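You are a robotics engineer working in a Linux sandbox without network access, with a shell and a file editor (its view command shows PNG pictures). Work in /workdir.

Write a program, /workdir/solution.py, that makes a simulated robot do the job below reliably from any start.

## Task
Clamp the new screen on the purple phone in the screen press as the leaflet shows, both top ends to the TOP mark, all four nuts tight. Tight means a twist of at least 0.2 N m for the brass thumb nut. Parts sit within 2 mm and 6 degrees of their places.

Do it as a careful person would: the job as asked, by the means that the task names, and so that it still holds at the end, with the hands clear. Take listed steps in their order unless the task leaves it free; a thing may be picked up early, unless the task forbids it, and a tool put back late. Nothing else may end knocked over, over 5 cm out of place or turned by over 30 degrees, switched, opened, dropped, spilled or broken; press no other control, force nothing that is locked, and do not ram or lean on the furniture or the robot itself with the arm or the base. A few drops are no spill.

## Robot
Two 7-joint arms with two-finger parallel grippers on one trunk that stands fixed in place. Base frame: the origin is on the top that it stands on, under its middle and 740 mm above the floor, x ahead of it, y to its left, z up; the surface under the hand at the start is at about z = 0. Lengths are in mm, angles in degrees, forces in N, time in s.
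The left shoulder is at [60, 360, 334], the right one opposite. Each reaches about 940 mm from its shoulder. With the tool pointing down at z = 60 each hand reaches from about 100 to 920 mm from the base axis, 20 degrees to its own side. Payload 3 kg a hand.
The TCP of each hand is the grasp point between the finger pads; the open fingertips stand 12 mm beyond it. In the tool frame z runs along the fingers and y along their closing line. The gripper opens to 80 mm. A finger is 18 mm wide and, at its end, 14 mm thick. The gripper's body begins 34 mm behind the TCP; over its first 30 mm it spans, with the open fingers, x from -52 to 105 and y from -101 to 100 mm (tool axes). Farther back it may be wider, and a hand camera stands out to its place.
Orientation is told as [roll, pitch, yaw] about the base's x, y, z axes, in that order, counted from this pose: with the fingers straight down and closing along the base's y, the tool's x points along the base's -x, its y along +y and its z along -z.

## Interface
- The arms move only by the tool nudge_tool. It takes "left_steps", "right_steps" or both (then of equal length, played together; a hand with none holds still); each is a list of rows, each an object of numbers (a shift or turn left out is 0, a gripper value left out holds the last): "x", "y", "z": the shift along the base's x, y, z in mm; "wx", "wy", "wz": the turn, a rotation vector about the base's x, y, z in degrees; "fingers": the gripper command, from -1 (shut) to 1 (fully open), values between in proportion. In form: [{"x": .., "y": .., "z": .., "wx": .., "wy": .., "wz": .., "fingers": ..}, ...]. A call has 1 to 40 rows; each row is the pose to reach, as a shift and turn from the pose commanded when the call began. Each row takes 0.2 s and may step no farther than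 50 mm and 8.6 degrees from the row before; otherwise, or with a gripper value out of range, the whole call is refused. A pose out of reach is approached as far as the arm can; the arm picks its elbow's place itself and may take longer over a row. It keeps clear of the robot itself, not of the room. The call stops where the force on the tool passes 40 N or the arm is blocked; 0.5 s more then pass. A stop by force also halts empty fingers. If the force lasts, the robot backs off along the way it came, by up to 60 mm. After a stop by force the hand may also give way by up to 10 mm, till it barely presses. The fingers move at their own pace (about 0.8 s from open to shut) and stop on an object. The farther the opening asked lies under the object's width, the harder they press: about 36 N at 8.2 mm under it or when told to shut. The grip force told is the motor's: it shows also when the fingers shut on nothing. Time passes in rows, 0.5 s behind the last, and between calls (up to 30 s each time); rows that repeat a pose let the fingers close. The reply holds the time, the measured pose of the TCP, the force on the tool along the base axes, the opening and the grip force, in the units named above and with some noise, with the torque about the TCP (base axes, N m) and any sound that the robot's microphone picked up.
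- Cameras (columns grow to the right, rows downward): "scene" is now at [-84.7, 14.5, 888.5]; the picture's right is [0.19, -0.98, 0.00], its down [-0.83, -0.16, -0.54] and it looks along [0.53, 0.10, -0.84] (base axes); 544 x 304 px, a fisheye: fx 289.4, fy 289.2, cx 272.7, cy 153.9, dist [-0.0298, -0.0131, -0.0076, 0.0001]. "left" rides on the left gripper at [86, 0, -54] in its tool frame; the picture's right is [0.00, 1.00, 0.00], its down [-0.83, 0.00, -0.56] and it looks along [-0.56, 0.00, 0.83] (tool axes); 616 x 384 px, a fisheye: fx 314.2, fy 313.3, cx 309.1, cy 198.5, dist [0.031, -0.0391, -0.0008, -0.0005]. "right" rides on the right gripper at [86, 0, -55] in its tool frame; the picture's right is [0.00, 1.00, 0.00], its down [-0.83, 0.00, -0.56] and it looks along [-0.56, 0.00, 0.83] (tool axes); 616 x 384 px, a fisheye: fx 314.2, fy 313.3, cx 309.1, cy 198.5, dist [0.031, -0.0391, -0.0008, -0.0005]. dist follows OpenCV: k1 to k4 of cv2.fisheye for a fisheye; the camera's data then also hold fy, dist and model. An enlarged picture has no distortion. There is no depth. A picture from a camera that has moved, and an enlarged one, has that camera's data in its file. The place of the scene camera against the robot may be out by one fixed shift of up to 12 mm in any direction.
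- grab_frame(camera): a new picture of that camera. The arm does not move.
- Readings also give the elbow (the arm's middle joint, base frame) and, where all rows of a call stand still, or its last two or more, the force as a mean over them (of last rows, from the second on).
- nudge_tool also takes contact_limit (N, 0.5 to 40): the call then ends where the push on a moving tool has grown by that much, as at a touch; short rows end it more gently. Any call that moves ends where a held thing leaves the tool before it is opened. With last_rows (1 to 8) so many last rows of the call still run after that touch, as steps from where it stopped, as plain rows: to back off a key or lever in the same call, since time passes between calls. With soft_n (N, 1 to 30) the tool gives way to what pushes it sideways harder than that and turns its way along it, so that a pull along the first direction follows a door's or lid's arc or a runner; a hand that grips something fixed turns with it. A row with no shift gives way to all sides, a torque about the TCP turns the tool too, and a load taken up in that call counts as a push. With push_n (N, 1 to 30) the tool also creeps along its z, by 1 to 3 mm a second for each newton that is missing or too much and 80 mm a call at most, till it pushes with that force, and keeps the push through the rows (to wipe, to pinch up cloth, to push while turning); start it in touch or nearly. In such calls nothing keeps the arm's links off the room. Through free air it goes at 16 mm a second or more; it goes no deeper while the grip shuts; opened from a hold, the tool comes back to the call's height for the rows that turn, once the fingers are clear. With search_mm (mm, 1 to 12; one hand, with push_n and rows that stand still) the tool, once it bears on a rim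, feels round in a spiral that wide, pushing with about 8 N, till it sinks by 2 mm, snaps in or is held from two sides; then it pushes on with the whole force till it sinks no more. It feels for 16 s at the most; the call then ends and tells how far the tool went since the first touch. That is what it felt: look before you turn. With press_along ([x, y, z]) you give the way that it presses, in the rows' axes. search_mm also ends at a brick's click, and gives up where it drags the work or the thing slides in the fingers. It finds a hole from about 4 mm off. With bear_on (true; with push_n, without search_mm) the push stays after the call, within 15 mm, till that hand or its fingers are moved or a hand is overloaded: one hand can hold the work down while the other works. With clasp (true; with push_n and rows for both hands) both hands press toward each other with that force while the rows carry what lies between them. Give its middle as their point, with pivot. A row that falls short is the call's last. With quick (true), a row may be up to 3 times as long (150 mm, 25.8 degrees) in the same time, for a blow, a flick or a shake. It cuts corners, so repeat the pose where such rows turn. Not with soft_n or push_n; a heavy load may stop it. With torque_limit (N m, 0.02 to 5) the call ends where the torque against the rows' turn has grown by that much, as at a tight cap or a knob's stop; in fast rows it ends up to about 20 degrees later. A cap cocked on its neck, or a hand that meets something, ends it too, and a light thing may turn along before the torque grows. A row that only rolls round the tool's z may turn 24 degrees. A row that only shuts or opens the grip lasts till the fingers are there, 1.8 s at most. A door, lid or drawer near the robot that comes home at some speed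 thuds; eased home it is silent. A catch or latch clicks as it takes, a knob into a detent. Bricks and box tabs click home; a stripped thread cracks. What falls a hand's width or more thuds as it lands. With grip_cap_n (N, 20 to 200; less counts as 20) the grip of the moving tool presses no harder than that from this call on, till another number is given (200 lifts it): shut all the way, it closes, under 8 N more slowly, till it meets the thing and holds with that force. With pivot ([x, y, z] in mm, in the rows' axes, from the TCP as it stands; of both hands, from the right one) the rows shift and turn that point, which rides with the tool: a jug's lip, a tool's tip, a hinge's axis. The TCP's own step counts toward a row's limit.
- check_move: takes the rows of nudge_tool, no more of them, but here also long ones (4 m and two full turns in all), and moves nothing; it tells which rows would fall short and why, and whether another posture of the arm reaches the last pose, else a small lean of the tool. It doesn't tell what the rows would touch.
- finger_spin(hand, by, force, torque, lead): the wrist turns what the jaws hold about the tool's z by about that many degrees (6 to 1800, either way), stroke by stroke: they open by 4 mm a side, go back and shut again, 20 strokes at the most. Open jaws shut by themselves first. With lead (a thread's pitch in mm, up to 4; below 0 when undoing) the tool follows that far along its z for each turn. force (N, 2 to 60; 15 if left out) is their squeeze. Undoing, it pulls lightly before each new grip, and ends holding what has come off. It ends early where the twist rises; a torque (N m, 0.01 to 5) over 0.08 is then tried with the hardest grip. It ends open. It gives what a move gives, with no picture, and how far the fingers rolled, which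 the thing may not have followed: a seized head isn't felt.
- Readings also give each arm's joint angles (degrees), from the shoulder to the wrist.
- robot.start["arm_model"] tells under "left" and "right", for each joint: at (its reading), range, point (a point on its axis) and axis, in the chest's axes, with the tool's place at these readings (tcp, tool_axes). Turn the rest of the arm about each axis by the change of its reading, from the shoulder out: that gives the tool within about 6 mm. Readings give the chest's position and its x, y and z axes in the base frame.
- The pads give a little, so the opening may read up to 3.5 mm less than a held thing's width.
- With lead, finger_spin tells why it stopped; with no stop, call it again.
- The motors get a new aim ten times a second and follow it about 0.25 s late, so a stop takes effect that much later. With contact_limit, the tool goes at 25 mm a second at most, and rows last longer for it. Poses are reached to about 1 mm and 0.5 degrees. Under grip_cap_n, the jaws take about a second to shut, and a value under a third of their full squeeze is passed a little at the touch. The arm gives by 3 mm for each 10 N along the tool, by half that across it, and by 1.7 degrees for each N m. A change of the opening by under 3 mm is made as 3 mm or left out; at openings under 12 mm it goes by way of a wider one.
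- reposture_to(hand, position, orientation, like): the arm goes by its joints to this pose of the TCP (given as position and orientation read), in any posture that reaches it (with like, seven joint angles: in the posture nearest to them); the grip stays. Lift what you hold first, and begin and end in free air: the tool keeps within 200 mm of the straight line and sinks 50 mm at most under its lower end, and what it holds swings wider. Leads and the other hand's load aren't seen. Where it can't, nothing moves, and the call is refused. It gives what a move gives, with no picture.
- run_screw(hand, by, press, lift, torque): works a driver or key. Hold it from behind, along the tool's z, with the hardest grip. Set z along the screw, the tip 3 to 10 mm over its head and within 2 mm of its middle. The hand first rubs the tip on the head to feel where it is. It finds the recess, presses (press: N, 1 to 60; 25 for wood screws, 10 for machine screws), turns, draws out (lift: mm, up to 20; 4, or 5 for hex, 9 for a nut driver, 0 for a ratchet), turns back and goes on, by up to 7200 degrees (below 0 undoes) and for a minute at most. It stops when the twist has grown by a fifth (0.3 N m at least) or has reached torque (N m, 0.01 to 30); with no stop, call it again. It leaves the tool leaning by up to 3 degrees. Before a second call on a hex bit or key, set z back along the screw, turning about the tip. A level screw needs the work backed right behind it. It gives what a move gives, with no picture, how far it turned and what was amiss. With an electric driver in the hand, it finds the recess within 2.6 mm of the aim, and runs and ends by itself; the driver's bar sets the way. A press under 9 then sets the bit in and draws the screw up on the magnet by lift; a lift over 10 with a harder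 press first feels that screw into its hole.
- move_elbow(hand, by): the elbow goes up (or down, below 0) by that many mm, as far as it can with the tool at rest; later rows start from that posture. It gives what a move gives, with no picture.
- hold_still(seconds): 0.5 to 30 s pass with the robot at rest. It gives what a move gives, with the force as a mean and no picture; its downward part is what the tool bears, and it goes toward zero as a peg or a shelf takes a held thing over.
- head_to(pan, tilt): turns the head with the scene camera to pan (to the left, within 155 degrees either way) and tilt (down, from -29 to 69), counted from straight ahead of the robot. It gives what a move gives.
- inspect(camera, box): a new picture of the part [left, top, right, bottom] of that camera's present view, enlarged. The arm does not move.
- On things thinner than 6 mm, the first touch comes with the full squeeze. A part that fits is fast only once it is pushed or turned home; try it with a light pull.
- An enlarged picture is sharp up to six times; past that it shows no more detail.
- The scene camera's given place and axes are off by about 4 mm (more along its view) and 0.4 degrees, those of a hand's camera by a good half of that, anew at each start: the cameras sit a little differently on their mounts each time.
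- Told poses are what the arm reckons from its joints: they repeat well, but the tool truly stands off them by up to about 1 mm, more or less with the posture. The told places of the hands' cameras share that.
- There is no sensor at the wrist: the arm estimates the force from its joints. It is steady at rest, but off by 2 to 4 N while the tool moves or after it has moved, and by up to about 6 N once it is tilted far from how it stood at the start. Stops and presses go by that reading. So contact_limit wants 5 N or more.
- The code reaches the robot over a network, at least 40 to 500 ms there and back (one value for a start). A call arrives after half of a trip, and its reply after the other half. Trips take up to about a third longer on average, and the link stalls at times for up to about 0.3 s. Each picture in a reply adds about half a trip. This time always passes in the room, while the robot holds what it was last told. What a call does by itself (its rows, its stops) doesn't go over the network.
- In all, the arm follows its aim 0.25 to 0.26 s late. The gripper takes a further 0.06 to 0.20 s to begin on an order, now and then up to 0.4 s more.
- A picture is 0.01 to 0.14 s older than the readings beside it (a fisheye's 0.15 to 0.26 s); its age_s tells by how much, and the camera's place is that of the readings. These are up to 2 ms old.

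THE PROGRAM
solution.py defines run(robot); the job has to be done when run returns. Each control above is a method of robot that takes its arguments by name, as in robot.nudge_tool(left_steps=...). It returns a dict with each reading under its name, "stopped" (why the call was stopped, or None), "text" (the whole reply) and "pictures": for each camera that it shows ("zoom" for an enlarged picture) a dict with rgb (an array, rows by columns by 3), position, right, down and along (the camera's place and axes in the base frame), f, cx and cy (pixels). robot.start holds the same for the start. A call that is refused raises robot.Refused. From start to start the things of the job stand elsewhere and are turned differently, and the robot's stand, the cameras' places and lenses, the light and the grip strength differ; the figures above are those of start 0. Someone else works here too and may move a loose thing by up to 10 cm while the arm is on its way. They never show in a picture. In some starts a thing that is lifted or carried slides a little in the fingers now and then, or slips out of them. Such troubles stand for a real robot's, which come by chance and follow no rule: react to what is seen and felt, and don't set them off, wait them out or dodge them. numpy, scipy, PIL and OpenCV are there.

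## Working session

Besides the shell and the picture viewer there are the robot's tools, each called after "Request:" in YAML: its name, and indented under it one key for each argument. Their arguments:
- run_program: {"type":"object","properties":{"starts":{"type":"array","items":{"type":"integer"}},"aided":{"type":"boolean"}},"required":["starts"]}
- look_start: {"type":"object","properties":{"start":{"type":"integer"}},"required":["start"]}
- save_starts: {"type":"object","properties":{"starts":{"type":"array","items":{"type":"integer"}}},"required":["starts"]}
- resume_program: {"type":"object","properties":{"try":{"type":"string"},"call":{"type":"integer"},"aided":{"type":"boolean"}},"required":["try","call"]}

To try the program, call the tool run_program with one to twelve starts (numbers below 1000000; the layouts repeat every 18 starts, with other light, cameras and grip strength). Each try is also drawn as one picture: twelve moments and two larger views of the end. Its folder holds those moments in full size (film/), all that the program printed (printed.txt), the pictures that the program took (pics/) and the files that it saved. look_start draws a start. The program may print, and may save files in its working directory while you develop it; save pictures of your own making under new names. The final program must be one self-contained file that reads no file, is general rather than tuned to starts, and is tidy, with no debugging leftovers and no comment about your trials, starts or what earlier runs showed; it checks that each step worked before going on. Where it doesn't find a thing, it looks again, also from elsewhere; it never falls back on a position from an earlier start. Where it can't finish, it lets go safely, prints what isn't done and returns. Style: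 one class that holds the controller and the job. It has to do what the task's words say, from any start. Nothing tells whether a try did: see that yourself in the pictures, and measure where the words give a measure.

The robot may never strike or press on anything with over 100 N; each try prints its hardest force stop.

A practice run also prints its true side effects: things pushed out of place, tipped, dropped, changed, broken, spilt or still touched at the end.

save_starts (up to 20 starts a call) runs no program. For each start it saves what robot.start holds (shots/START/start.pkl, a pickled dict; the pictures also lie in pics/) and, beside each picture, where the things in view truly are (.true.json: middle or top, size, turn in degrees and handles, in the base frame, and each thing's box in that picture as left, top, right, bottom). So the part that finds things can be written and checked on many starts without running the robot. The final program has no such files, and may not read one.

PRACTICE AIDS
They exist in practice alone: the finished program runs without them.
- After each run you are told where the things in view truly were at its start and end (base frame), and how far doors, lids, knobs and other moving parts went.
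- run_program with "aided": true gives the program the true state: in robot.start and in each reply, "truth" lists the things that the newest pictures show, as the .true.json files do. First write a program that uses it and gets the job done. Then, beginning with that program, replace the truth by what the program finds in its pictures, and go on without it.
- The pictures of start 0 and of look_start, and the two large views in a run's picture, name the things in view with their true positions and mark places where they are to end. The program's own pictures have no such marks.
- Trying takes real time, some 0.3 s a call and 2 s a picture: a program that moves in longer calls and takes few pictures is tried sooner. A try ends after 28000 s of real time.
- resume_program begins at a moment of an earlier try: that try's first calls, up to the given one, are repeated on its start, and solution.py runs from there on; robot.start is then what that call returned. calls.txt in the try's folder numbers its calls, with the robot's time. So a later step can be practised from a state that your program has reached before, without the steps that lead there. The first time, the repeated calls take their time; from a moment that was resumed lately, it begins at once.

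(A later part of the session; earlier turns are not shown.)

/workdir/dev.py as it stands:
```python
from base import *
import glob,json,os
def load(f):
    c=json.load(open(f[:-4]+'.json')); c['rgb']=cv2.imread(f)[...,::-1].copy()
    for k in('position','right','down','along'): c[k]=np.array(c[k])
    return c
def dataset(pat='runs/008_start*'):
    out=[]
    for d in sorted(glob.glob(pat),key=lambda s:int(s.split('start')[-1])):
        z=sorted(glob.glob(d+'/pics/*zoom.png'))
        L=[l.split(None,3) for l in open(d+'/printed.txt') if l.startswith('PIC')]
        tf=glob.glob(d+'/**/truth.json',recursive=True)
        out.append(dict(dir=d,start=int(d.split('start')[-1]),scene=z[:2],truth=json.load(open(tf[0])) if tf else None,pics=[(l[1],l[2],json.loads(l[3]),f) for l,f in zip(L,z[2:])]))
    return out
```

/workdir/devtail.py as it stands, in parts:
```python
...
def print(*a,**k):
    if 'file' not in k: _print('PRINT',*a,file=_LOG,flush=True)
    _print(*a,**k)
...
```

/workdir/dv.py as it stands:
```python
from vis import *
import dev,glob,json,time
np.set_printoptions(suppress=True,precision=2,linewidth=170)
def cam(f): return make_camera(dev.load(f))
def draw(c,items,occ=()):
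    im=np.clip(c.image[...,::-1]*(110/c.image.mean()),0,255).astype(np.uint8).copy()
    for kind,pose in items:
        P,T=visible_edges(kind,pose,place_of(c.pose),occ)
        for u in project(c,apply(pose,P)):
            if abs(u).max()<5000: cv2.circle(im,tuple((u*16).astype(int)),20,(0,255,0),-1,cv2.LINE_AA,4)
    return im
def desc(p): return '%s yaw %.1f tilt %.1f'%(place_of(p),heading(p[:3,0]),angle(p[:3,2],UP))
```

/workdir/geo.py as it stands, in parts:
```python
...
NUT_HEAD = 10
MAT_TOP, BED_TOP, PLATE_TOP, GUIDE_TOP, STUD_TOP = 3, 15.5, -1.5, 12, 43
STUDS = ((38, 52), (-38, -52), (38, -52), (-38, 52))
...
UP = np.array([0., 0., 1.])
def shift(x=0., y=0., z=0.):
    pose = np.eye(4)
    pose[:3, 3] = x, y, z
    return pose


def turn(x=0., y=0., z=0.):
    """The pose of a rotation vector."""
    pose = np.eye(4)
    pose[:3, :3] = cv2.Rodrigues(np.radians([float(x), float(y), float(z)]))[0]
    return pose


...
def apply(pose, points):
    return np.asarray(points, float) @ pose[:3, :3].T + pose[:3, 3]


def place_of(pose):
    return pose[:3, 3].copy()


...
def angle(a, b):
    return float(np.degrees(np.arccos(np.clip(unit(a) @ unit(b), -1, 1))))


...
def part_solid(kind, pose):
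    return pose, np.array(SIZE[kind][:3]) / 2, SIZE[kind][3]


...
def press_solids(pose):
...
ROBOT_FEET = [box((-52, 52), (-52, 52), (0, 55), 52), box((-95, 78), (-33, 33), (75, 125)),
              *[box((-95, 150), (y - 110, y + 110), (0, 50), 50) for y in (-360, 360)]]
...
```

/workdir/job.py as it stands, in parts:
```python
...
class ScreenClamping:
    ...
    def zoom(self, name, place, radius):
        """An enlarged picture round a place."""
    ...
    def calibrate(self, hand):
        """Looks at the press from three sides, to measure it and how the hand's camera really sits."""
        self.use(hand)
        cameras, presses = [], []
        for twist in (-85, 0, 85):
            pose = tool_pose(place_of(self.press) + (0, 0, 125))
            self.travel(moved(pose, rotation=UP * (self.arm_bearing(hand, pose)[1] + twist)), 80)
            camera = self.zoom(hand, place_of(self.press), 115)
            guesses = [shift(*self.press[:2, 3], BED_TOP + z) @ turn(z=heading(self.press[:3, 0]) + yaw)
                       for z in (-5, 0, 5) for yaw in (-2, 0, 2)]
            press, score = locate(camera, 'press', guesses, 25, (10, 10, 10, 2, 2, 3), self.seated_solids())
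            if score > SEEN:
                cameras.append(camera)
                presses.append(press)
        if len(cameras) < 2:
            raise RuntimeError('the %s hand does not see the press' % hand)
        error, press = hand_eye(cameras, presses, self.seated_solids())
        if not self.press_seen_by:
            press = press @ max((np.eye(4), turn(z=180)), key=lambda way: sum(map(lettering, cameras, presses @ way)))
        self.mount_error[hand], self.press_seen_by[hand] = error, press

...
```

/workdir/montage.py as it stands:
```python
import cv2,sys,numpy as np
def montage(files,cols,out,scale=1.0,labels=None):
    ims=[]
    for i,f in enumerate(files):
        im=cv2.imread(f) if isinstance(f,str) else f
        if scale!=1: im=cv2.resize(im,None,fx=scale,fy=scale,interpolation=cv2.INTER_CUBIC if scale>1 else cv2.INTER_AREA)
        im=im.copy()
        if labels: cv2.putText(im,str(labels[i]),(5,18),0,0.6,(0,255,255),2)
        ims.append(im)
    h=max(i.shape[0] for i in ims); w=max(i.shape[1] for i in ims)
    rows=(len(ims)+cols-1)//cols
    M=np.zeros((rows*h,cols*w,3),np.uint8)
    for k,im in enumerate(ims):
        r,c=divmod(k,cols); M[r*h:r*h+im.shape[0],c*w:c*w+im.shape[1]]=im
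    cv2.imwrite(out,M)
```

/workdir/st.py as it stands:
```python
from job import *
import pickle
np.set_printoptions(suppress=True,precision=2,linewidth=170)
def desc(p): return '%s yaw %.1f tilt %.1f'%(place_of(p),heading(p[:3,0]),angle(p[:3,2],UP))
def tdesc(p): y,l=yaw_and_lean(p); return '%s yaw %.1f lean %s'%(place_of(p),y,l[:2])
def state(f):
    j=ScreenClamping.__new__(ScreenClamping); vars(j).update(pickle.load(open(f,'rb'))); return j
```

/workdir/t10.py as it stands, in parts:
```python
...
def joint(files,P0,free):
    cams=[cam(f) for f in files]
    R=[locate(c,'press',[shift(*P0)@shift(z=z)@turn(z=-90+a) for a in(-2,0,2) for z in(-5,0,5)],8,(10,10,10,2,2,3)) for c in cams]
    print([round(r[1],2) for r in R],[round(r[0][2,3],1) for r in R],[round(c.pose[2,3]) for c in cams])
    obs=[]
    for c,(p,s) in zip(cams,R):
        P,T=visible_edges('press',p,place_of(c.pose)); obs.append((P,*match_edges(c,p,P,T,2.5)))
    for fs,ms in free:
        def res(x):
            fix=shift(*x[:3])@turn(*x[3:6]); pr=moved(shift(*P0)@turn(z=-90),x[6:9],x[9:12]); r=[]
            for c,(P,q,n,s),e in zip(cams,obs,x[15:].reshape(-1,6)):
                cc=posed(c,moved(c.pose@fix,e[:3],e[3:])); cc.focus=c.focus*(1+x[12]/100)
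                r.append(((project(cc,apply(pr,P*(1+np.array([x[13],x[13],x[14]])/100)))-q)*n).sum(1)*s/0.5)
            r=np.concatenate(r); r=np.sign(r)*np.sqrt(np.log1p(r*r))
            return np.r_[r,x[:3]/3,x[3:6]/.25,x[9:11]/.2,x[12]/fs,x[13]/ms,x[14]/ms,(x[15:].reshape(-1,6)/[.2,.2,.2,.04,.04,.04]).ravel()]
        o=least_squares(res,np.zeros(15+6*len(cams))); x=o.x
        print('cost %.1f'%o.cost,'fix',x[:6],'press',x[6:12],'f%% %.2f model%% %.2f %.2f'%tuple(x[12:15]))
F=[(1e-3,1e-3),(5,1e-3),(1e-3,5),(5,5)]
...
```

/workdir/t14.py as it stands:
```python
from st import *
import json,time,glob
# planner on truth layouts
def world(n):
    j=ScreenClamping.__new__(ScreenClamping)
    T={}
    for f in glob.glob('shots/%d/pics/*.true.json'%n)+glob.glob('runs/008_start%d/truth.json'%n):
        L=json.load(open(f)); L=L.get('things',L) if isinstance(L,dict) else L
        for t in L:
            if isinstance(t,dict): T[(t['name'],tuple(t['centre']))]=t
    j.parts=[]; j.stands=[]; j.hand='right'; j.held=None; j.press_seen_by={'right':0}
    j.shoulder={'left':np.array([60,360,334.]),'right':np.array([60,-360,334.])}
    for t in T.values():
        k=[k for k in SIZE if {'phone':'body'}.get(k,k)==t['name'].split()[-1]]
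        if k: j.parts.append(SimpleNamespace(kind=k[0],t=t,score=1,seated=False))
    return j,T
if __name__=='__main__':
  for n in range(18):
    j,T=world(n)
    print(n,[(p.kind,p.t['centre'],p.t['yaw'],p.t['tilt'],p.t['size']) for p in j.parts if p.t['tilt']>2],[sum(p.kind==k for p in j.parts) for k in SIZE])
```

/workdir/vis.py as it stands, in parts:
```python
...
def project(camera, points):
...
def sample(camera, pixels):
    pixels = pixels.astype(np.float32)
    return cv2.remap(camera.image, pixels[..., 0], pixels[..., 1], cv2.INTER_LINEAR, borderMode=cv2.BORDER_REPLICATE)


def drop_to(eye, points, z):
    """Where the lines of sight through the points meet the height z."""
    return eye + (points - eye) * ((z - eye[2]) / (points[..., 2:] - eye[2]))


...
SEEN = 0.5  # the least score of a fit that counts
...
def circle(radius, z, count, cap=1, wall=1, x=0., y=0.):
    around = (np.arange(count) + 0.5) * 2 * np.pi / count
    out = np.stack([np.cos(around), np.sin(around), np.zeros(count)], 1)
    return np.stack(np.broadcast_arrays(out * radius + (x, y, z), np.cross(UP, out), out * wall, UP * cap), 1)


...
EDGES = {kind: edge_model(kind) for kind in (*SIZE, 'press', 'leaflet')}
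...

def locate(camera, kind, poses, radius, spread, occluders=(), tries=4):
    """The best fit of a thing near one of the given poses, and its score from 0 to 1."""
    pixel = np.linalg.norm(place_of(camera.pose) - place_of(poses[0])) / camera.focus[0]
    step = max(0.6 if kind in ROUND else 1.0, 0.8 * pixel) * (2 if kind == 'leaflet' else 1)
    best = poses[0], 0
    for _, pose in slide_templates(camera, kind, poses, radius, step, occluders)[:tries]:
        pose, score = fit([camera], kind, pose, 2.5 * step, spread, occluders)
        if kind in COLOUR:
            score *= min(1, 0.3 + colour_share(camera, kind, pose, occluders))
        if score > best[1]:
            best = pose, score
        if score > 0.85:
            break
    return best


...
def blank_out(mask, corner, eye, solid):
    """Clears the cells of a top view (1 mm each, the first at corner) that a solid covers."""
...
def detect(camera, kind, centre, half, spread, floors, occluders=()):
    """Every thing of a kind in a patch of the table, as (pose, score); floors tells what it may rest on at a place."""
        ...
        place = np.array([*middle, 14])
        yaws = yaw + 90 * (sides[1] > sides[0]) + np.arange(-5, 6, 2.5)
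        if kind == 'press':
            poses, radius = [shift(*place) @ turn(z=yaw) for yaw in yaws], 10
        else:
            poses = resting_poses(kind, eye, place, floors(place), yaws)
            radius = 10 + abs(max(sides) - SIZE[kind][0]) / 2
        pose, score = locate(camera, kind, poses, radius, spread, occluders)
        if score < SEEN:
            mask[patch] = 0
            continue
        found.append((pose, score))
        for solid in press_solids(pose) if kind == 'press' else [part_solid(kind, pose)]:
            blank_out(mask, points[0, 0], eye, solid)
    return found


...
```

```bash
cd /workdir
grep -v '^   #.*\(inspect\|nudge_tool . *p\)' runs/014_start10/log.txt | sed -n '/===== phone/,$p' | cut -c1-170 | sed -e 's/el\[.*q4=[0-9]*//' | grep -v 'fit sight_press' | head -130
```

```text
===== phone [0. 0.] call 21
PLAN 0.0s phone [273.56 219.78  14.  ] right cost 0.92 pick [273.56 219.78  23.8 ] yaw 91.8 lean [0. 0.] put [313.92 -15.43  29.3 ] yaw 90.1 lean [0. 0.]
STOCK 0.6s 
     phone [273.55 219.39  14.  ] yaw -87.8 tilt 0.0 0.92 TRUE [273.0, 220.0, 14.0] yaw -88.0 tilt 0 
     screen [358.35 220.11  11.  ] yaw -91.8 tilt 0.0 0.92 TRUE [358.0, 220.0, 11.0] yaw -92.0 tilt 0
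PLAN 0.0s phone [273.55 219.39  14.  ] right cost 0.72 pick [273.55 219.39  23.8 ] yaw 92.2 lean [0. 0.] put [313.92 -15.43  29.3 ] yaw 90.1 lean [0. 0.]
   #27 t42 nudge_tool r {'contact_limit': 8} p[273.0, 219.4, 23.8] o[0.1, -0.2, 92.2] F[-0.1, -0.4, 0.9] w71.0 g0 
FELT d[-0.55  0.01  0.  ] r[0.2  0.11 0.01]
   #28 t44 nudge_tool r {'grip_cap_n': 200} p[273.0, 219.4, 23.8] o[0.0, -0.2, 92.2] F[0.0, -1.2, 1.9] w63.5 g24 
  fit sight_in_hand phone 0.72 d[ 0.59  0.41 -1.19] r[ 0.03 -0.2  -0.06]
INHAND phone d[ 0.58  0.41 -1.18] r[ 0.04 -0.18 -0.06] now [  0.51  -0.14 -10.98] yaw 179.9 tilt 0.0
PRESS d[-0.2   0.3   0.35] r[ 0.06 -0.    0.06]
   #34 t54 nudge_tool r {'contact_limit': 10} p[313.8, -15.6, 30.7] o[0.0, -0.3, 90.3] F[-1.0, 0.6, 2.6] w63.5 g23 
FELT d[0.22 0.06 0.88] r[0.22 0.04 0.1 ]
  fit confirm phone 0.88 d[-0.26  0.21  0.36] r[-0.37 -0.27  0.18]
===== screen [0. 0.] call 39
PLAN 0.0s screen [358.35 220.11  11.  ] right cost 0.37 pick [358.35 220.11  21.5 ] yaw 88.2 lean [ 0. -0.] put [313.92 -15.43  35.  ] yaw 90.1 lean [0. 0.]
STOCK 0.6s 
     screen [358.85 219.47  11.  ] yaw -91.9 tilt 0.0 0.96 TRUE [358.0, 220.0, 11.0] yaw -92.0 tilt 0 
     pad [486.91 259.49   5.33] yaw 157.6 tilt 2.1 0.84 TRUE [485.0, 257.0, 8.0] yaw 158.0 tilt 0 
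     sleeve [435.05 155.93  14.  ] yaw 0.0 tilt 0.0 1.03 TRUE [434.0, 156.0, 14.0] yaw -15.0 tilt 0
PLAN 0.0s screen [358.85 219.47  11.  ] right cost 0.37 pick [358.85 219.47  21.5 ] yaw 88.1 lean [ 0. -0.] put [313.92 -15.43  35.  ] yaw 90.1 lean [0. 0.]
   #45 t67 nudge_tool r {'contact_limit': 8} p[358.3, 219.5, 21.9] o[0.2, 0.0, 88.1] F[0.6, -0.4, 0.6] w70.5 g0 
FELT d[-0.55  0.03  0.4 ] r[0.01 0.2  0.02]
   #46 t68 nudge_tool r {'grip_cap_n': 22} p[359.1, 219.5, 21.4] o[0.2, 0.1, 88.1] F[0.4, -0.4, 1.5] w63.0 g23 
  fit sight_in_hand screen 0.66 d[ 0.46 -0.21 -0.06] r[ 0.05 -0.19  0.04]
INHAND screen d[ 1.17 -0.33 -0.09] r[ 0.49 -0.07  0.02] now [  1.15  -0.12 -10.49] yaw -180.0 tilt 0.3
PRESS d[0.05 0.39 0.44] r[ 0.05 -0.02  0.02]
   #52 t78 nudge_tool r {'contact_limit': 10} p[313.4, -16.0, 37.5] o[-0.2, 0.0, 90.0] F[0.4, 0.8, 2.6] w63.0 g23  STOP stopped in row 7 (
FELT d[-0.39  0.18  3.06] r[ 0.12  0.1  -0.07]
  fit confirm screen 0.86 d[-0.34  0.07 -0.59] r[ 0.25 -0.23 -0.01]
===== pad [0. 0.] call 57
PLAN 0.1s pad [486.91 259.49   5.33] right cost 2.46 pick [486.47 259.4   17.62] yaw 157.7 lean [ 0.41 -2.05] put [313.92 -15.43  42.8 ] yaw 90.1 lean [0. 0.]
STOCK 0.4s 
     pad [485.21 257.44   8.  ] yaw 158.5 tilt 0.0 1.07 TRUE [485.0, 257.0, 8.0] yaw 158.0 tilt 0
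PLAN 0.0s pad [485.21 257.44   8.  ] right cost 1.17 pick [485.21 257.44  17.3 ] yaw 158.5 lean [0. 0.] put [313.92 -15.43  39.8 ] yaw 90.1 lean [0. 0.]
   #63 t92 nudge_tool r {'contact_limit': 8} p[485.1, 257.7, 17.3] o[0.2, 0.0, 158.4] F[-0.2, -0.4, 2.3] w57.0 g0 
FELT d[-0.11  0.26  0.  ] r[-0.19  0.07 -0.09]
   #64 t93 nudge_tool r {'grip_cap_n': 22} p[485.1, 257.6, 17.3] o[0.3, 0.0, 158.4] F[0.3, -1.0, 2.3] w47.8 g23 
  fit sight_in_hand pad 0.62 d[ 0.03  0.25 -0.99] r[ 0.05  0.12 -0.11]
INHAND pad d[ 1.05 -0.67 -2.63] r[-0.2  -1.07 -0.3 ] now [  0.89  -0.61 -11.93] yaw -0.2 tilt 1.2
PRESS d[0.1  0.09 0.38] r[ 0.05 -0.02  0.01]
   #70 t103 nudge_tool r {'contact_limit': 10} p[313.0, -15.7, 42.0] o[0.4, 1.0, 90.2] F[-1.0, 0.0, 1.1] w47.8 g22 
FELT d[-0.5   0.33  0.17] r[ 0.02 -0.08 -0.08]
  fit confirm pad 0.95 d[-0.48 -1.51  0.65] r[-0.72  0.23  0.12]
===== sleeve [38. 52.] call 75
PLAN 0.3s sleeve [475.48  11.9   14.  ] right cost 0.15 pick [475.48  11.9   26.3 ] yaw -0.0 lean [ 0. -0.] put [365.96 -53.38  37.3 ] yaw 0.1 lean [ 0. -0.]
PLAN 0.3s sleeve [413.32  21.06  14.  ] right cost 0.15 pick [413.32  21.06  26.3 ] yaw -0.0 lean [ 0. -0.] put [365.96 -53.38  37.3 ] yaw 0.1 lean [ 0. -0.]
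PLAN 0.5s sleeve [ 403.93 -128.9    14.  ] right cost 0.15 pick [ 403.93 -128.9    26.3 ] yaw 90.0 lean [ 0. -0.] put [365.96 -53.38  37.3 ] yaw 0.1 lean [ 0. -0.]
PLAN 0.6s sleeve [435.05 155.93  14.  ] right cost 0.15 pick [435.05 155.93  26.3 ] yaw -0.0 lean [ 0. -0.] put [365.96 -53.38  37.3 ] yaw 0.1 lean [ 0. -0.]
STOCK 0.3s 
     sleeve [434.95 156.15  14.  ] yaw 0.0 tilt 0.0 1.07 TRUE [434.0, 156.0, 14.0] yaw -15.0 tilt 0
PLAN 0.6s sleeve [434.95 156.15  14.  ] right cost 0.15 pick [434.95 156.15  26.3 ] yaw -0.0 lean [ 0. -0.] put [365.96 -53.38  37.3 ] yaw 0.1 lean [ 0. -0.]
   #81 t118 nudge_tool r {'contact_limit': 8} p[434.8, 156.3, 26.5] o[0.1, -0.3, 0.0] F[-0.8, -0.9, 0.4] w20.8 g0 
FELT d[-0.15  0.15  0.2 ] r[ 0.1 -0.3  0. ]
   #82 t119 nudge_tool r {'grip_cap_n': 200} p[434.8, 156.3, 26.6] o[0.1, -0.3, 0.0] F[-0.9, -1.2, 0.6] w13.0 g23 
  fit sight_in_hand sleeve 0.85 d[-0.77  0.38  1.01] r[ 0.23  0.24 -0.  ]
INHAND sleeve d[-0.74  0.39  0.99] r[ 0.21  0.26 -0.  ] now [ -0.66   0.21 -11.61] yaw -0.0 tilt 0.6
PRESS d[0.04 0.58 0.3 ] r[ 0.06 -0.07  0.05]
   #89 t129 nudge_tool r {'contact_limit': 10} p[366.6, -53.0, 69.7] o[0.1, -0.7, 0.0] F[-0.1, 1.5, 0.7] w13.0 g23  STOP stopped in row 14 
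FELT d[ 0.06 -0.03 33.76] r[ 0.15 -0.07 -0.11]
  fit sight_in_hand sleeve 0.90 d[-0.65  0.   -0.05] r[0.03 1.19 0.  ]
INHAND sleeve d[-0.56 -0.01 -0.13] r[-0.02  1.29  0.  ] now [ -1.22   0.2  -11.74] yaw -0.0 tilt 1.9
PRESS d[-0.09  0.72  0.22] r[ 0.04 -0.05  0.05]
   #94 t136 nudge_tool r {'contact_limit': 10} p[366.5, -52.3, 70.1] o[0.1, -1.7, -0.1] F[-0.5, -0.4, 1.8] w13.0 g23  STOP stopped in row 1
FELT d[-0.21  0.51 34.08] r[ 0.15  0.2  -0.2 ]
  fit sight_in_hand sleeve 0.93 d[ 0.26 -0.37 -0.2 ] r[-0.77  1.    0.04]
INHAND sleeve d[ 0.26 -0.37 -0.2 ] r[-0.77  1.    0.04] now [ -0.96  -0.16 -11.95] yaw 0.0 tilt 2.9
PRESS d[0.15 0.35 0.26] r[ 0.02 -0.07  0.05]
   #99 t142 nudge_tool r {'contact_limit': 10} p[366.5, -52.8, 69.8] o[0.6, -2.7, -0.1] F[0.3, -0.2, 2.0] w13.0 g24  STOP stopped in row 15
FELT d[ 0.02  0.17 33.51] r[-0.11  0.22 -0.17]
  fit sight_in_hand sleeve 0.91 d[-0.14  0.18  0.14] r[-0.44  0.63  0.02]
INHAND sleeve d[-0.14  0.18  0.14] r[-0.44  0.63  0.02] now [ -1.1    0.02 -11.81] yaw 0.0 tilt 3.7
PRESS d[-0.07  0.45  0.35] r[ 0.05 -0.07  0.06]
   #104 t149 nudge_tool r {'contact_limit': 10} p[365.9, -53.1, 70.0] o[1.1, -3.7, -0.1] F[-1.3, -0.2, -1.2] w13.0 g24  STOP stopped in row
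FELT d[-0.38  0.05 33.77] r[-0.08 -0.14 -0.15]
PRINT the sleeve does not go down to its seat
PLAN 0.0s sleeve [434.95 156.15  14.  ] right cost 0.00 pick [435.33 155.89  25.85] yaw -0.0 lean [ 1.13 -3.48] put [454.13 144.46  25.85] yaw -0.0 lean [ 1.13 -3.48]
   #109 t158 nudge_tool r {'contact_limit': 6} p[453.7, 144.6, 26.6] o[1.2, -3.4, -0.1] F[-0.8, 0.2, 2.4] w13.0 g23  STOP stopped in row 10
FELT d[-0.43  0.14  1.75] r[ 0.07  0.08 -0.02]
PLAN 0.3s sleeve [475.48  11.9   14.  ] right cost 0.15 pick [475.48  11.9   26.3 ] yaw -0.0 lean [ 0. -0.] put [365.96 -53.38  37.3 ] yaw 0.1 lean [ 0. -0.]
PLAN 0.3s sleeve [413.32  21.06  14.  ] right cost 0.15 pick [413.32  21.06  26.3 ] yaw -0.0 lean [ 0. -0.] put [365.96 -53.38  37.3 ] yaw 0.1 lean [ 0. -0.]
PLAN 0.4s sleeve [ 403.93 -128.9    14.  ] right cost 0.15 pick [ 403.93 -128.9    26.3 ] yaw 90.0 lean [ 0. -0.] put [365.96 -53.38  37.3 ] yaw 0.1 lean [ 0. -0.]
PLAN 0.6s sleeve [453.3  144.75  14.65] right cost 0.15 pick [453.32 144.75  26.95] yaw -0.0 lean [-0.03  0.08] put [365.96 -53.38  37.3 ] yaw 0.1 lean [ 0. -0.]
STOCK 0.7s 
     sleeve [539.14 187.53   7.02] yaw 102.2 tilt 83.4 1.02 TRUE [453.0, 145.0, 14.0] yaw -11.0 tilt 0 
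     sleeve [454.5  144.54  14.  ] yaw 0.0 tilt 0.0 1.08 TRUE [453.0, 145.0, 14.0] yaw -11.0 tilt 0
PLAN 0.7s sleeve [454.5  144.54  14.  ] right cost 0.15 pick [454.5  144.54  26.3 ] yaw -0.0 lean [ 0. -0.] put [365.96 -53.38  37.3 ] yaw 0.1 lean [ 0. -0.]
   #117 t170 nudge_tool r {'contact_limit': 8} p[454.3, 144.5, 25.9] o[0.2, 0.0, 0.0] F[-0.4, 0.3, 0.7] w21.0 g0 
FELT d[-0.2  -0.04 -0.4 ] r[ 0.2  0.  -0. ]
   #118 t172 nudge_tool r {'grip_cap_n': 200} p[454.3, 144.6, 25.9] o[0.2, 0.0, 0.0] F[-0.5, 0.2, 0.4] w13.0 g23 
  fit sight_in_hand sleeve 0.91 d[-2.08  0.48  1.25] r[ 0.26  0.33 -0.  ]
INHAND sleeve d[-2.08  0.48  1.25] r[ 0.26  0.33 -0.  ] now [ -1.88   0.38 -10.65] yaw -0.0 tilt 0.3
PRESS d[0.01 0.58 0.31] r[ 0.02 -0.07  0.07]
   #125 t185 nudge_tool r {'contact_limit': 10} p[367.6, -52.7, 37.2] o[0.2, -0.4, 0.3] F[-1.0, 0.8, 6.9] w13.2 g23 
FELT d[-0.21  0.41  2.17] r[ 0.24 -0.    0.18]
  fit confirm sleeve 0.94 d[-0.62  0.66  1.95] r[-0.09 -0.29 -0.  ]
===== sleeve [-38. -52.] call 130
PLAN 0.3s sleeve [475.48  11.9   14.  ] right cost 0.15 pick [475.48  11.9   26.3 ] yaw -0.0 lean [ 0. -0.] put [261.88  22.52  37.3 ] yaw -179.9 lean [-0.  0.]
PLAN 0.3s sleeve [413.32  21.06  14.  ] right cost 0.15 pick [413.32  21.06  26.3 ] yaw -0.0 lean [ 0. -0.] put [261.88  22.52  37.3 ] yaw -179.9 lean [-0.  0.]
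PLAN 0.5s sleeve [ 403.93 -128.9    14.  ] right cost 0.15 pick [ 403.93 -128.9    26.3 ] yaw 90.0 lean [ 0. -0.] put [261.88  22.52  37.3 ] yaw -179.9 lean [-0.  0.]
STOCK 4.1s 
     sleeve [339.81 -74.16  11.05] yaw 30.0 tilt 89.1 0.67 TRUE [365.0, -53.0, 26.0] yaw -34.0 tilt 0 
     sleeve [339.81 -74.16  11.05] yaw 30.0 tilt 89.1 0.67 TRUE [365.0, -53.0, 26.0] yaw -34.0 tilt 0 
     sleeve [339.81 -74.16  11.05] yaw 30.0 tilt 89.1 0.67 TRUE [365.0, -53.0, 26.0] yaw -34.0 tilt 0 
     sleeve [339.81 -74.16  11.05] yaw 30.0 tilt 89.1 0.67 TRUE [365.0, -53.0, 26.0] yaw -34.0 tilt 0 
     sleeve [339.81 -74.16  11.05] yaw 30.0 tilt 89.1 0.67 TRUE [365.0, -53.0, 26.0] yaw -34.0 tilt 0 
     sleeve [339.81 -74.16  11.05] yaw 30.0 tilt 89.1 0.67 TRUE [365.0, -53.0, 26.0] yaw -34.0 tilt 0 
     sleeve [339.81 -74.16  11.05] yaw 30.0 tilt 89.1 0.67 TRUE [365.0, -53.0, 26.0] yaw -34.0 tilt 0 
     sleeve [339.81 -74.16  11.05] yaw 30.0 tilt 89.1 0.67 TRUE [365.0, -53.0, 26.0] yaw -34.0 tilt 0 
     sleeve [339.81 -74.16  11.05] yaw 30.0 tilt 89.1 0.67 TRUE [365.0, -53.0, 26.0] yaw -34.0 tilt 0 
     sleeve [339.81 -74.16  11.05] yaw 30.0 tilt 89.1 0.67 TRUE [365.0, -53.0, 26.0] yaw -34.0 tilt 0 
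     sleeve [339.81 -74.16  11.05] yaw 30.0 tilt 89.1 0.67 TRUE [365.0, -53.0, 26.0] yaw -34.0 tilt 0 
     sleeve [339.81 -74.16  11.05] yaw 30.0 tilt 89.1 0.67 TRUE [365.0, -53.0, 26.0] yaw -34.0 tilt 0 
     sleeve [339.81 -74.16  11.05] yaw 30.0 tilt 89.1 0.67 TRUE [365.0, -53.0, 26.0] yaw -34.0 tilt 0 
     sleeve [339.81 -74.16  11.05] yaw 30.0 tilt 89.1 0.67 TRUE [365.0, -53.0, 26.0] yaw -34.0 tilt 0 
     sleeve [339.81 -74.16  11.05] yaw 30.0 tilt 89.1 0.67 TRUE [365.0, -53.0, 26.0] yaw -34.0 tilt 0
PRINT the sleeve is not where it was
PLAN 0.3s sleeve [475.48  11.9   14.  ] right cost 0.15 pick [475.48  11.9   26.3 ] yaw -0.0 lean [ 0. -0.] put [261.88  22.52  37.3 ] yaw -179.9 lean [-0.  0.]
PLAN 0.3s sleeve [413.32  21.06  14.  ] right cost 0.15 pick [413.32  21.06  26.3 ] yaw -0.0 lean [ 0. -0.] put [261.88  22.52  37.3 ] yaw -179.9 lean [-0.  0.]
STOCK 1.3s 
     nut [472.64  68.31  10.5 ] yaw 0.0 tilt 0.0 1.01 TRUE [472.0, 68.0, 11.0] yaw -31.0 tilt 0 
     sleeve [474.85  13.33  14.  ] yaw 0.0 tilt 0.0 1.03 TRUE [474.0, 13.0, 14.0] yaw 114.0 tilt 0 
     sleeve [476.42  31.62   9.51] yaw 95.7 tilt 89.8 0.64 TRUE [474.0, 13.0, 14.0] yaw 114.0 tilt 0 
     sleeve [412.86  22.24  14.  ] yaw 0.0 tilt 0.0 0.84 TRUE [412.0, 22.0, 14.0] yaw -80.0 tilt 0
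PLAN 0.3s sleeve [474.85  13.33  14.  ] right cost 0.15 pick [474.85  13.33  26.3 ] yaw -0.0 lean [ 0. -0.] put [261.88  22.52  37.3 ] yaw -179.9 lean [-0.  0.]
   #140 t211 nudge_tool r {'contact_limit': 8} p[475.4, 13.2, 26.3] o[-0.3, 0.1, -0.1] F[-0.8, 0.1, 0.8] w21.2 g0 
FELT d[ 0.55 -0.13  0.  ] r[-0.3  0.1 -0.1]
   #141 t212 nudge_tool r {'grip_cap_n': 200} p[475.4, 13.2, 26.2] o[-0.3, 0.1, -0.1] F[-1.1, 0.7, 1.0] w12.5 g23 
  fit sight_in_hand sleeve 0.94 d[-0.61 -0.2   1.12] r[0.   0.35 0.  ]
```

```bash
cd /workdir && grep -v '^   #.*\(inspect\|nudge_tool . *p\)' runs/014_start16/log.txt | sed -n '/===== phone/,$p' | cut -c1-170 | head -14; grep -v '^   #.*\(inspect\|nudge_tool . *p\)' runs/014_start9/log.txt | sed -n '/===== phone/,$p' | cut -c1-170 | head -14; grep -B12 -m1 "no free way" runs/014_start9/log.txt | cut -c1-250
```

```text
===== phone [0. 0.] call 21
PLAN 0.0s phone [273.66 270.58  14.  ] None
PLAN 0.1s phone [273.66 270.58  14.  ] None
STOCK 0.6s 
     phone [272.42 269.62  14.  ] yaw -88.4 tilt 0.0 0.90 TRUE [273.0, 270.0, 14.0] yaw -88.0 tilt 0 
     screen [357.   269.34  11.  ] yaw -92.3 tilt 0.0 1.00 TRUE [358.0, 270.0, 11.0] yaw -92.0 tilt 0
PLAN 0.0s phone [272.42 269.62  14.  ] None
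PLAN 0.1s phone [272.42 269.62  14.  ] None
PRINT there is no way to take the phone
PLAN 0.0s phone [272.42 269.62  14.  ] None
PLAN 0.1s phone [272.42 269.62  14.  ] None
STOCK 0.6s 
     phone [272.2  269.83  14.  ] yaw -88.4 tilt 0.0 0.89 TRUE [273.0, 270.0, 14.0] yaw -88.0 tilt 0 
     screen [356.86 269.49  11.  ] yaw -92.5 tilt 0.0 1.01 TRUE [358.0, 270.0, 11.0] yaw -92.0 tilt 0
===== phone [0. 0.] call 21
PLAN 0.0s phone [269.56 168.78  14.  ] right cost 0.80 pick [269.56 168.78  23.8 ] yaw 92.3 lean [0. 0.] put [312.65 -65.08  29.3 ] yaw 90.3 lean [0. 0.]
STOCK 0.6s 
     phone [272.59 169.53  14.  ] yaw -87.7 tilt 0.0 0.96 TRUE [273.0, 170.0, 14.0] yaw -88.0 tilt 0 
     sleeve [348.52 116.25  10.44] yaw 88.5 tilt 82.6 0.71 TRUE [396.0, 80.0, 14.0] yaw 99.0 tilt 0
PLAN 0.0s phone [272.59 169.53  14.  ] None
PLAN 0.1s phone [272.59 169.53  14.  ] None
PRINT there is no way to take the phone
PLAN 0.0s phone [272.59 169.53  14.  ] None
PLAN 0.1s phone [272.59 169.53  14.  ] None
STOCK 0.5s 
     phone [272.27 170.02  14.  ] yaw -87.8 tilt 0.0 0.86 TRUE [273.0, 170.0, 14.0] yaw -88.0 tilt 0 
     screen [357.32 170.4   11.  ] yaw -91.8 tilt 0.0 1.00 TRUE [358.0, 170.0, 11.0] yaw -92.0 tilt 0
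PLAN 0.0s phone [272.27 170.02  14.  ] right cost 0.61 pick [272.27 170.02  23.8 ] yaw 92.2 lean [0. 0.] put [312.65 -65.08  29.3 ] yaw 90.3 lean [0. 0.]
===== sleeve [-38.  52.] call 148
PLAN 0.5s sleeve [348.52 116.25  10.44] None
PLAN 0.5s sleeve [ 491.18 -223.11    7.44] None
   #150 t256 nudge_tool r  p[460.3, -360.1, 269.5] o[0.0, -0.2, -0.2] F[0.0, 1.0, 1.3] w80.0 g0 el[24, -376, 658] q7=3 q4=151
   #151 t259 nudge_tool r  p[379.8, -375.3, 540.0] o[0.0, -0.3, -0.2] F[1.5, 1.5, 0.0] w80.0 g0 el[-83, -382, 627] q7=2 q4=125
   #152 t261 nudge_tool l  p[460.0, 359.8, 269.8] o[0.0, 0.1, 0.0] F[1.4, -0.8, 1.4] w80.0 g0 el[24, 378, 658] q7=3 q4=151
   #153 out of reach [312.65 -65.08 140.5 ] yaw 170.7 lean [0. 0.] left hand would fall short: row 34, 35 (row 34: the arm would meet the robot's body; short by 1.0 mm and 77.0 degrees; another posture of the arm reaches the last pose)
   #154 out of reach [312.65 -65.08 140.5 ] yaw 170.7 lean [0. 0.] left hand would fall short: row 23, 24, 25, 26, 27 (row 23: the arm would meet the robot's body; short by 3.0 mm and 66.0 degrees; another posture of the arm reaches the last pose)
   #155 out of reach [312.65 -65.08 140.5 ] yaw 170.7 lean [0. 0.] left hand would fall short: row 35, 36 (row 35: the arm would meet the robot's body; short by 1.0 mm and 77.0 degrees; another posture of the arm reaches the last pose)
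   #156 out of reach [312.65 -65.08 140.5 ] yaw 170.7 lean [0. 0.] left hand would fall short: row 24, 25, 26, 27, 28 (row 24: the arm would meet the robot's body; short by 3.0 mm and 66.0 degrees; another posture of the arm reaches the last pose)
   #157 out of reach [312.65 -65.08 140.5 ] yaw 170.7 lean [0. 0.] left hand would fall short: row 34, 35, 36, 37, 38 (row 34: the arm would meet the robot's body; short by 0.0 mm and 68.0 degrees; another posture of the arm reaches the last pose)
   #158 out of reach [312.65 -65.08 140.5 ] yaw 170.7 lean [0. 0.] left hand would fall short: row 34, 35, 36 (row 34: the arm would meet the robot's body; short by 1.0 mm and 77.0 degrees; another posture of the arm reaches the last pose)
PRINT there is no free way for the left hand
```

```bash
cd /workdir && sed -i 's/= 3, 15.5, -1.5, 12, 43/= 3, 16.5, -1.5, 12, 43/' geo.py && grep -n "inspect" runs/014_start10/log.txt | sed -n '7,31p' | cut -d' ' -f4 | tr '\n' ' '; ls runs/014_start10/pics/*zoom.png | sed -n '7,31p' | xargs -n1 basename | tr '\n' ' '; python - <<'E'
from dv import *
from montage import montage
Z=sorted(glob.glob('runs/014_start10/pics/*zoom.png'))
Z9=sorted(glob.glob('runs/014_start9/pics/*zoom.png'))
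montage([draw(cam(f),[]) for f in (Z[16],Z[17],Z[25],Z[28],Z[29],Z9[6])],3,'v/a.png',0.66)
E
```

```text
#24 #32 #39 #42 #50 #57 #60 #68 #75 #78 #86 #87 #91 #92 #96 #97 #101 #102 #114 #122 #123 #130 #133 #137 #146 028_zoom.png 038_zoom.png 047_zoom.png 050_zoom.png 060_zoom.png 069_zoom.png 072_zoom.png 083_zoom.png 091_zoom.png 095_zoom.png 104_zoom.png 105_zoom.png 110_zoom.png 111_zoom.png 116_zoom.png 117_zoom.png 121_zoom.png 122_zoom.png 137_zoom.png 146_zoom.png 147_zoom.png 155_zoom.png 159_zoom.png 163_zoom.png 174_zoom.png 
```

View /workdir/v/a.png

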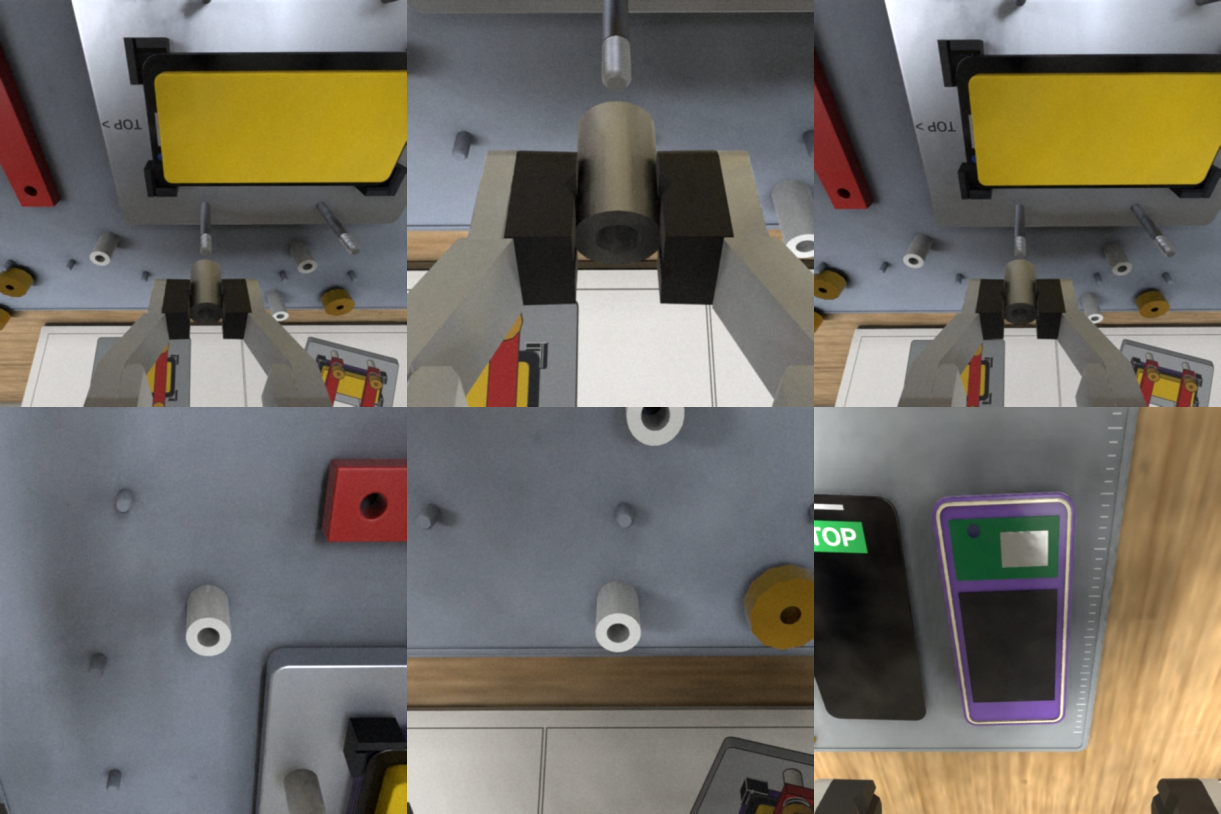

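```bash
cd /workdir && python - <<'E'
s=open('vis.py').read()
s=s.replace('''def locate(camera, kind, poses''','''def stands_out(camera, kind, pose):
    """The share of a part's outline at which the colours within and without are unlike."""
    pixels = project(camera, apply(pose, EDGES[kind][0][:, 0]))
    hull = cv2.convexHull(pixels.astype(np.float32))[:, 0]
    along = np.r_[0, np.cumsum(np.linalg.norm(np.roll(hull, -1, 0) - hull, axis=1))]
    outline = np.stack([np.interp(np.linspace(0, along[-1], 32), along, np.r_[c, c[0]]) for c in hull.T], 1)
    middle = outline.mean(0)
    within, without = sample(camera, middle + (outline - middle) * np.array([0.75, 1.4])[:, None, None])
    return np.mean(np.linalg.norm(within - without, axis=1) > 0.14 * np.linalg.norm(within + without + 20, axis=1) / 2)


def locate(camera, kind, poses''')
s=s.replace('''        if score < SEEN:
            mask[patch] = 0
            continue
        found.append((pose, score))
        for solid in press_solids(pose) if kind == 'press' else [part_solid(kind, pose)]:
            blank_out(mask, points[0, 0], eye, solid)
''','''        if score > SEEN:
            found.append((pose, score))
            for solid in press_solids(pose) if kind == 'press' else [part_solid(kind, pose)]:
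                blank_out(mask, points[0, 0], eye, solid)
        if mask[patch].mean() > 0.9:
            mask[patch] = 0
''')
open('vis.py','w').write(s)
E
cat > t15.py <<'E'
from dv import *
from t14 import world
import sys,re
PRESS={}
def press_of(n,T):
    ph=[t for t in T.values() if 'phone' in t['name']][0]['centre']; return shift(ph[0]+40,ph[1]-235,BED_TOP)@turn(z=-90)
rows=[]
for d in sorted(glob.glob('runs/014_start*')+glob.glob('runs/008_start*'))[int(sys.argv[1])::2]:
    n=int(d.split('start')[-1]); j,T=world(n); P=press_of(n,T)
    for f in sorted(glob.glob(d+'/pics/*zoom.png')):
        c=cam(f); eye=place_of(c.pose); near=eye[2]<500
        ctr=drop_to(eye,eye+c.pose[:3,2],10)
        for kind in('sleeve','washer'):
            fl=lambda p:[3] if kind=='sleeve' else [10]
            for pose,s in detect(c,kind,ctr if near else (290,0),80 if near else (350,560),(10,10,3,6,6,5) if near else (10,10,2,1,1,5),fl,press_solids(P)[1:]+ROBOT_FEET):
                tr=[p.t['centre'] for p in j.parts if p.kind==kind]+[apply(P,(x,y,9.5)) for x,y in STUDS]*(kind=='sleeve')
                e=min(np.linalg.norm((np.array(t)-place_of(pose))[:2]) for t in tr)
                rows.append((kind,near,e<(7 if near else 16),s,stands_out(c,kind,pose),angle(pose[:3,2],UP),f,pose))
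import pickle; pickle.dump(rows,open('t15_%s.pkl'%sys.argv[1],'wb'))
E
(python t15.py 0 & python t15.py 1; wait); cat > t15b.py <<'E'
import pickle,numpy as np
R=pickle.load(open('t15_0.pkl','rb'))+pickle.load(open('t15_1.pkl','rb'))
for kind in('sleeve','washer'):
  for near in(True,False):
    t=[r for r in R if r[0]==kind and r[1]==near and r[2]]; f=[r for r in R if r[0]==kind and r[1]==near and not r[2]]
    print(kind,near,len(t),len(f))
    print('  true worst',[(round(r[3],2),round(float(r[4]),2),round(r[5])) for r in sorted(t,key=lambda r:r[3]*r[4])[:14]])
    print('  false best',[(round(r[3],2),round(float(r[4]),2),round(r[5])) for r in sorted(f,key=lambda r:-r[3]*r[4])[:14]])
E
python t15b.py | sed 's/np.float64//g'
```

```text
sleeve True 62 433
  true worst [(0.62, 0.47, 89), (0.52, 0.75, 90), (0.78, 0.53, 90), (0.82, 0.53, 90), (0.63, 0.72, 2), (0.83, 0.59, 1), (0.63, 0.78, 90), (0.93, 0.53, 0), (0.72, 0.69, 90), (0.84, 0.62, 1), (0.81, 0.66, 1), (0.91, 0.59, 0), (0.96, 0.56, 0), (0.96, 0.56, 0)]
  false best [(0.84, 1.0, 92), (0.82, 1.0, 89), (0.81, 1.0, 92), (0.81, 1.0, 91), (0.81, 1.0, 91), (0.81, 1.0, 91), (0.81, 1.0, 91), (0.8, 1.0, 90), (0.8, 1.0, 90), (0.79, 1.0, 90), (0.79, 1.0, 92), (0.78, 1.0, 91), (0.78, 1.0, 91), (0.78, 1.0, 92)]
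sleeve False 91 222
  true worst [(0.56, 0.19, 90), (0.64, 0.31, 90), (0.51, 0.41, 90), (0.68, 0.31, 90), (0.52, 0.41, 90), (0.53, 0.41, 90), (0.56, 0.44, 90), (0.53, 0.47, 90), (0.7, 0.38, 90), (0.89, 0.31, 90), (0.65, 0.47, 90), (0.69, 0.56, 0), (0.66, 0.62, 90), (0.85, 0.5, 0)]
  false best [(0.88, 0.91, 90), (0.88, 0.91, 90), (0.84, 0.94, 90), (0.88, 0.88, 90), (0.88, 0.88, 90), (0.88, 0.88, 90), (0.88, 0.88, 90), (0.88, 0.88, 90), (0.88, 0.88, 90), (0.84, 0.91, 90), (0.83, 0.91, 90), (0.79, 0.94, 90), (0.81, 0.91, 90), (0.8, 0.91, 90)]
washer True 56 7
  true worst [(0.61, 0.94, 5), (0.96, 0.62, 1), (0.78, 0.84, 3), (0.78, 0.84, 2), (0.75, 0.91, 3), (0.8, 0.88, 2), (0.92, 0.78, 0), (0.74, 0.97, 2), (0.75, 0.97, 2), (0.82, 0.91, 2), (0.92, 0.81, 0), (0.86, 0.88, 0), (0.83, 0.91, 1), (0.93, 0.81, 1)]
  false best [(0.53, 0.88, 13), ((0.57), 0.78, 1), (0.57, 0.78, 15), (0.52, 0.81, 5), (0.53, 0.75, 18), (0.51, 0.62, 21), (0.52, 0.53, 19)]
washer False 58 85
  true worst [(0.65, 0.66, 15), (0.76, 1.0, 0), (0.81, 1.0, 0), (0.83, 1.0, 0), (0.84, 1.0, 15), (0.84, 1.0, 0), (0.84, 1.0, 0), (0.84, 1.0, 0), (0.84, 1.0, 0), (0.84, 1.0, 0), (0.85, 1.0, 15), (0.85, 1.0, 0), (0.85, 1.0, 15), (0.85, 1.0, 0)]
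  false best [(0.76, 0.91, 15), (0.67, 1.0, 15), (0.67, 0.97, 15), (0.68, 0.94, 0), (0.67, 0.94, 0), (0.65, 0.97, 15), (0.71, 0.88, 15), (0.68, 0.91, 15), (0.68, 0.91, 15), (0.7, 0.88, 15), (0.65, 0.94, 15), (0.67, 0.91, 15), (0.66, 0.91, 15), (0.71, 0.84, 15)]
```

```bash
cd /workdir && cat > t15c.py <<'E'
from dv import *
from montage import montage
import pickle,sys
R=pickle.load(open('t15_0.pkl','rb'))+pickle.load(open('t15_1.pkl','rb'))
def crop(r):
    c=cam(r[6]); u=project(c,place_of(r[7])); h=int(28*c.focus[0]/np.linalg.norm(place_of(c.pose)-place_of(r[7])))
    im=draw(c,[]); 
    hull=cv2.convexHull(project(c,apply(r[7],EDGES[r[0]][0][:,0])).astype(np.float32))[:,0]
    M=np.array([[60/h,0,60-u[0]*60/h],[0,60/h,60-u[1]*60/h]]); im=cv2.warpAffine(im,M,(120,120))
    for p in hull[::3]: q=M@np.r_[p,1]; cv2.circle(im,tuple(q.astype(int)),1,(0,255,0),-1)
    cv2.putText(im,'%.2f %.2f'%(r[3],r[4]),(2,12),0,.4,(0,255,255),1)
    return im
def uniq(L):
    out=[]
    for r in L:
        if all(o[6]!=r[6] or np.linalg.norm(place_of(o[7])-place_of(r[7]))>8 for o in out): out.append(r)
    return out
ims=[]
for kind,near,true,n in(('sleeve',True,False,20),('sleeve',False,False,20),('sleeve',True,True,10),('sleeve',False,True,10),('washer',False,False,10)):
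    L=uniq(sorted([r for r in R if r[0]==kind and r[1]==near and r[2]==true and (kind!='sleeve' or not true or r[5]>45)],key=lambda r:-r[3]*r[4]))
    print(kind,near,true,len(L))
    L=L[::max(1,len(L)//n//2)][:n]
    ims+=[crop(r) for r in L]+[np.zeros((120,120,3),np.uint8)]*(n-len(L))
montage(ims,10,'v/a.png')
E
python t15c.py
```

```text
sleeve True False 380
sleeve False False 204
sleeve True True 15
sleeve False True 20
washer False False 83
```

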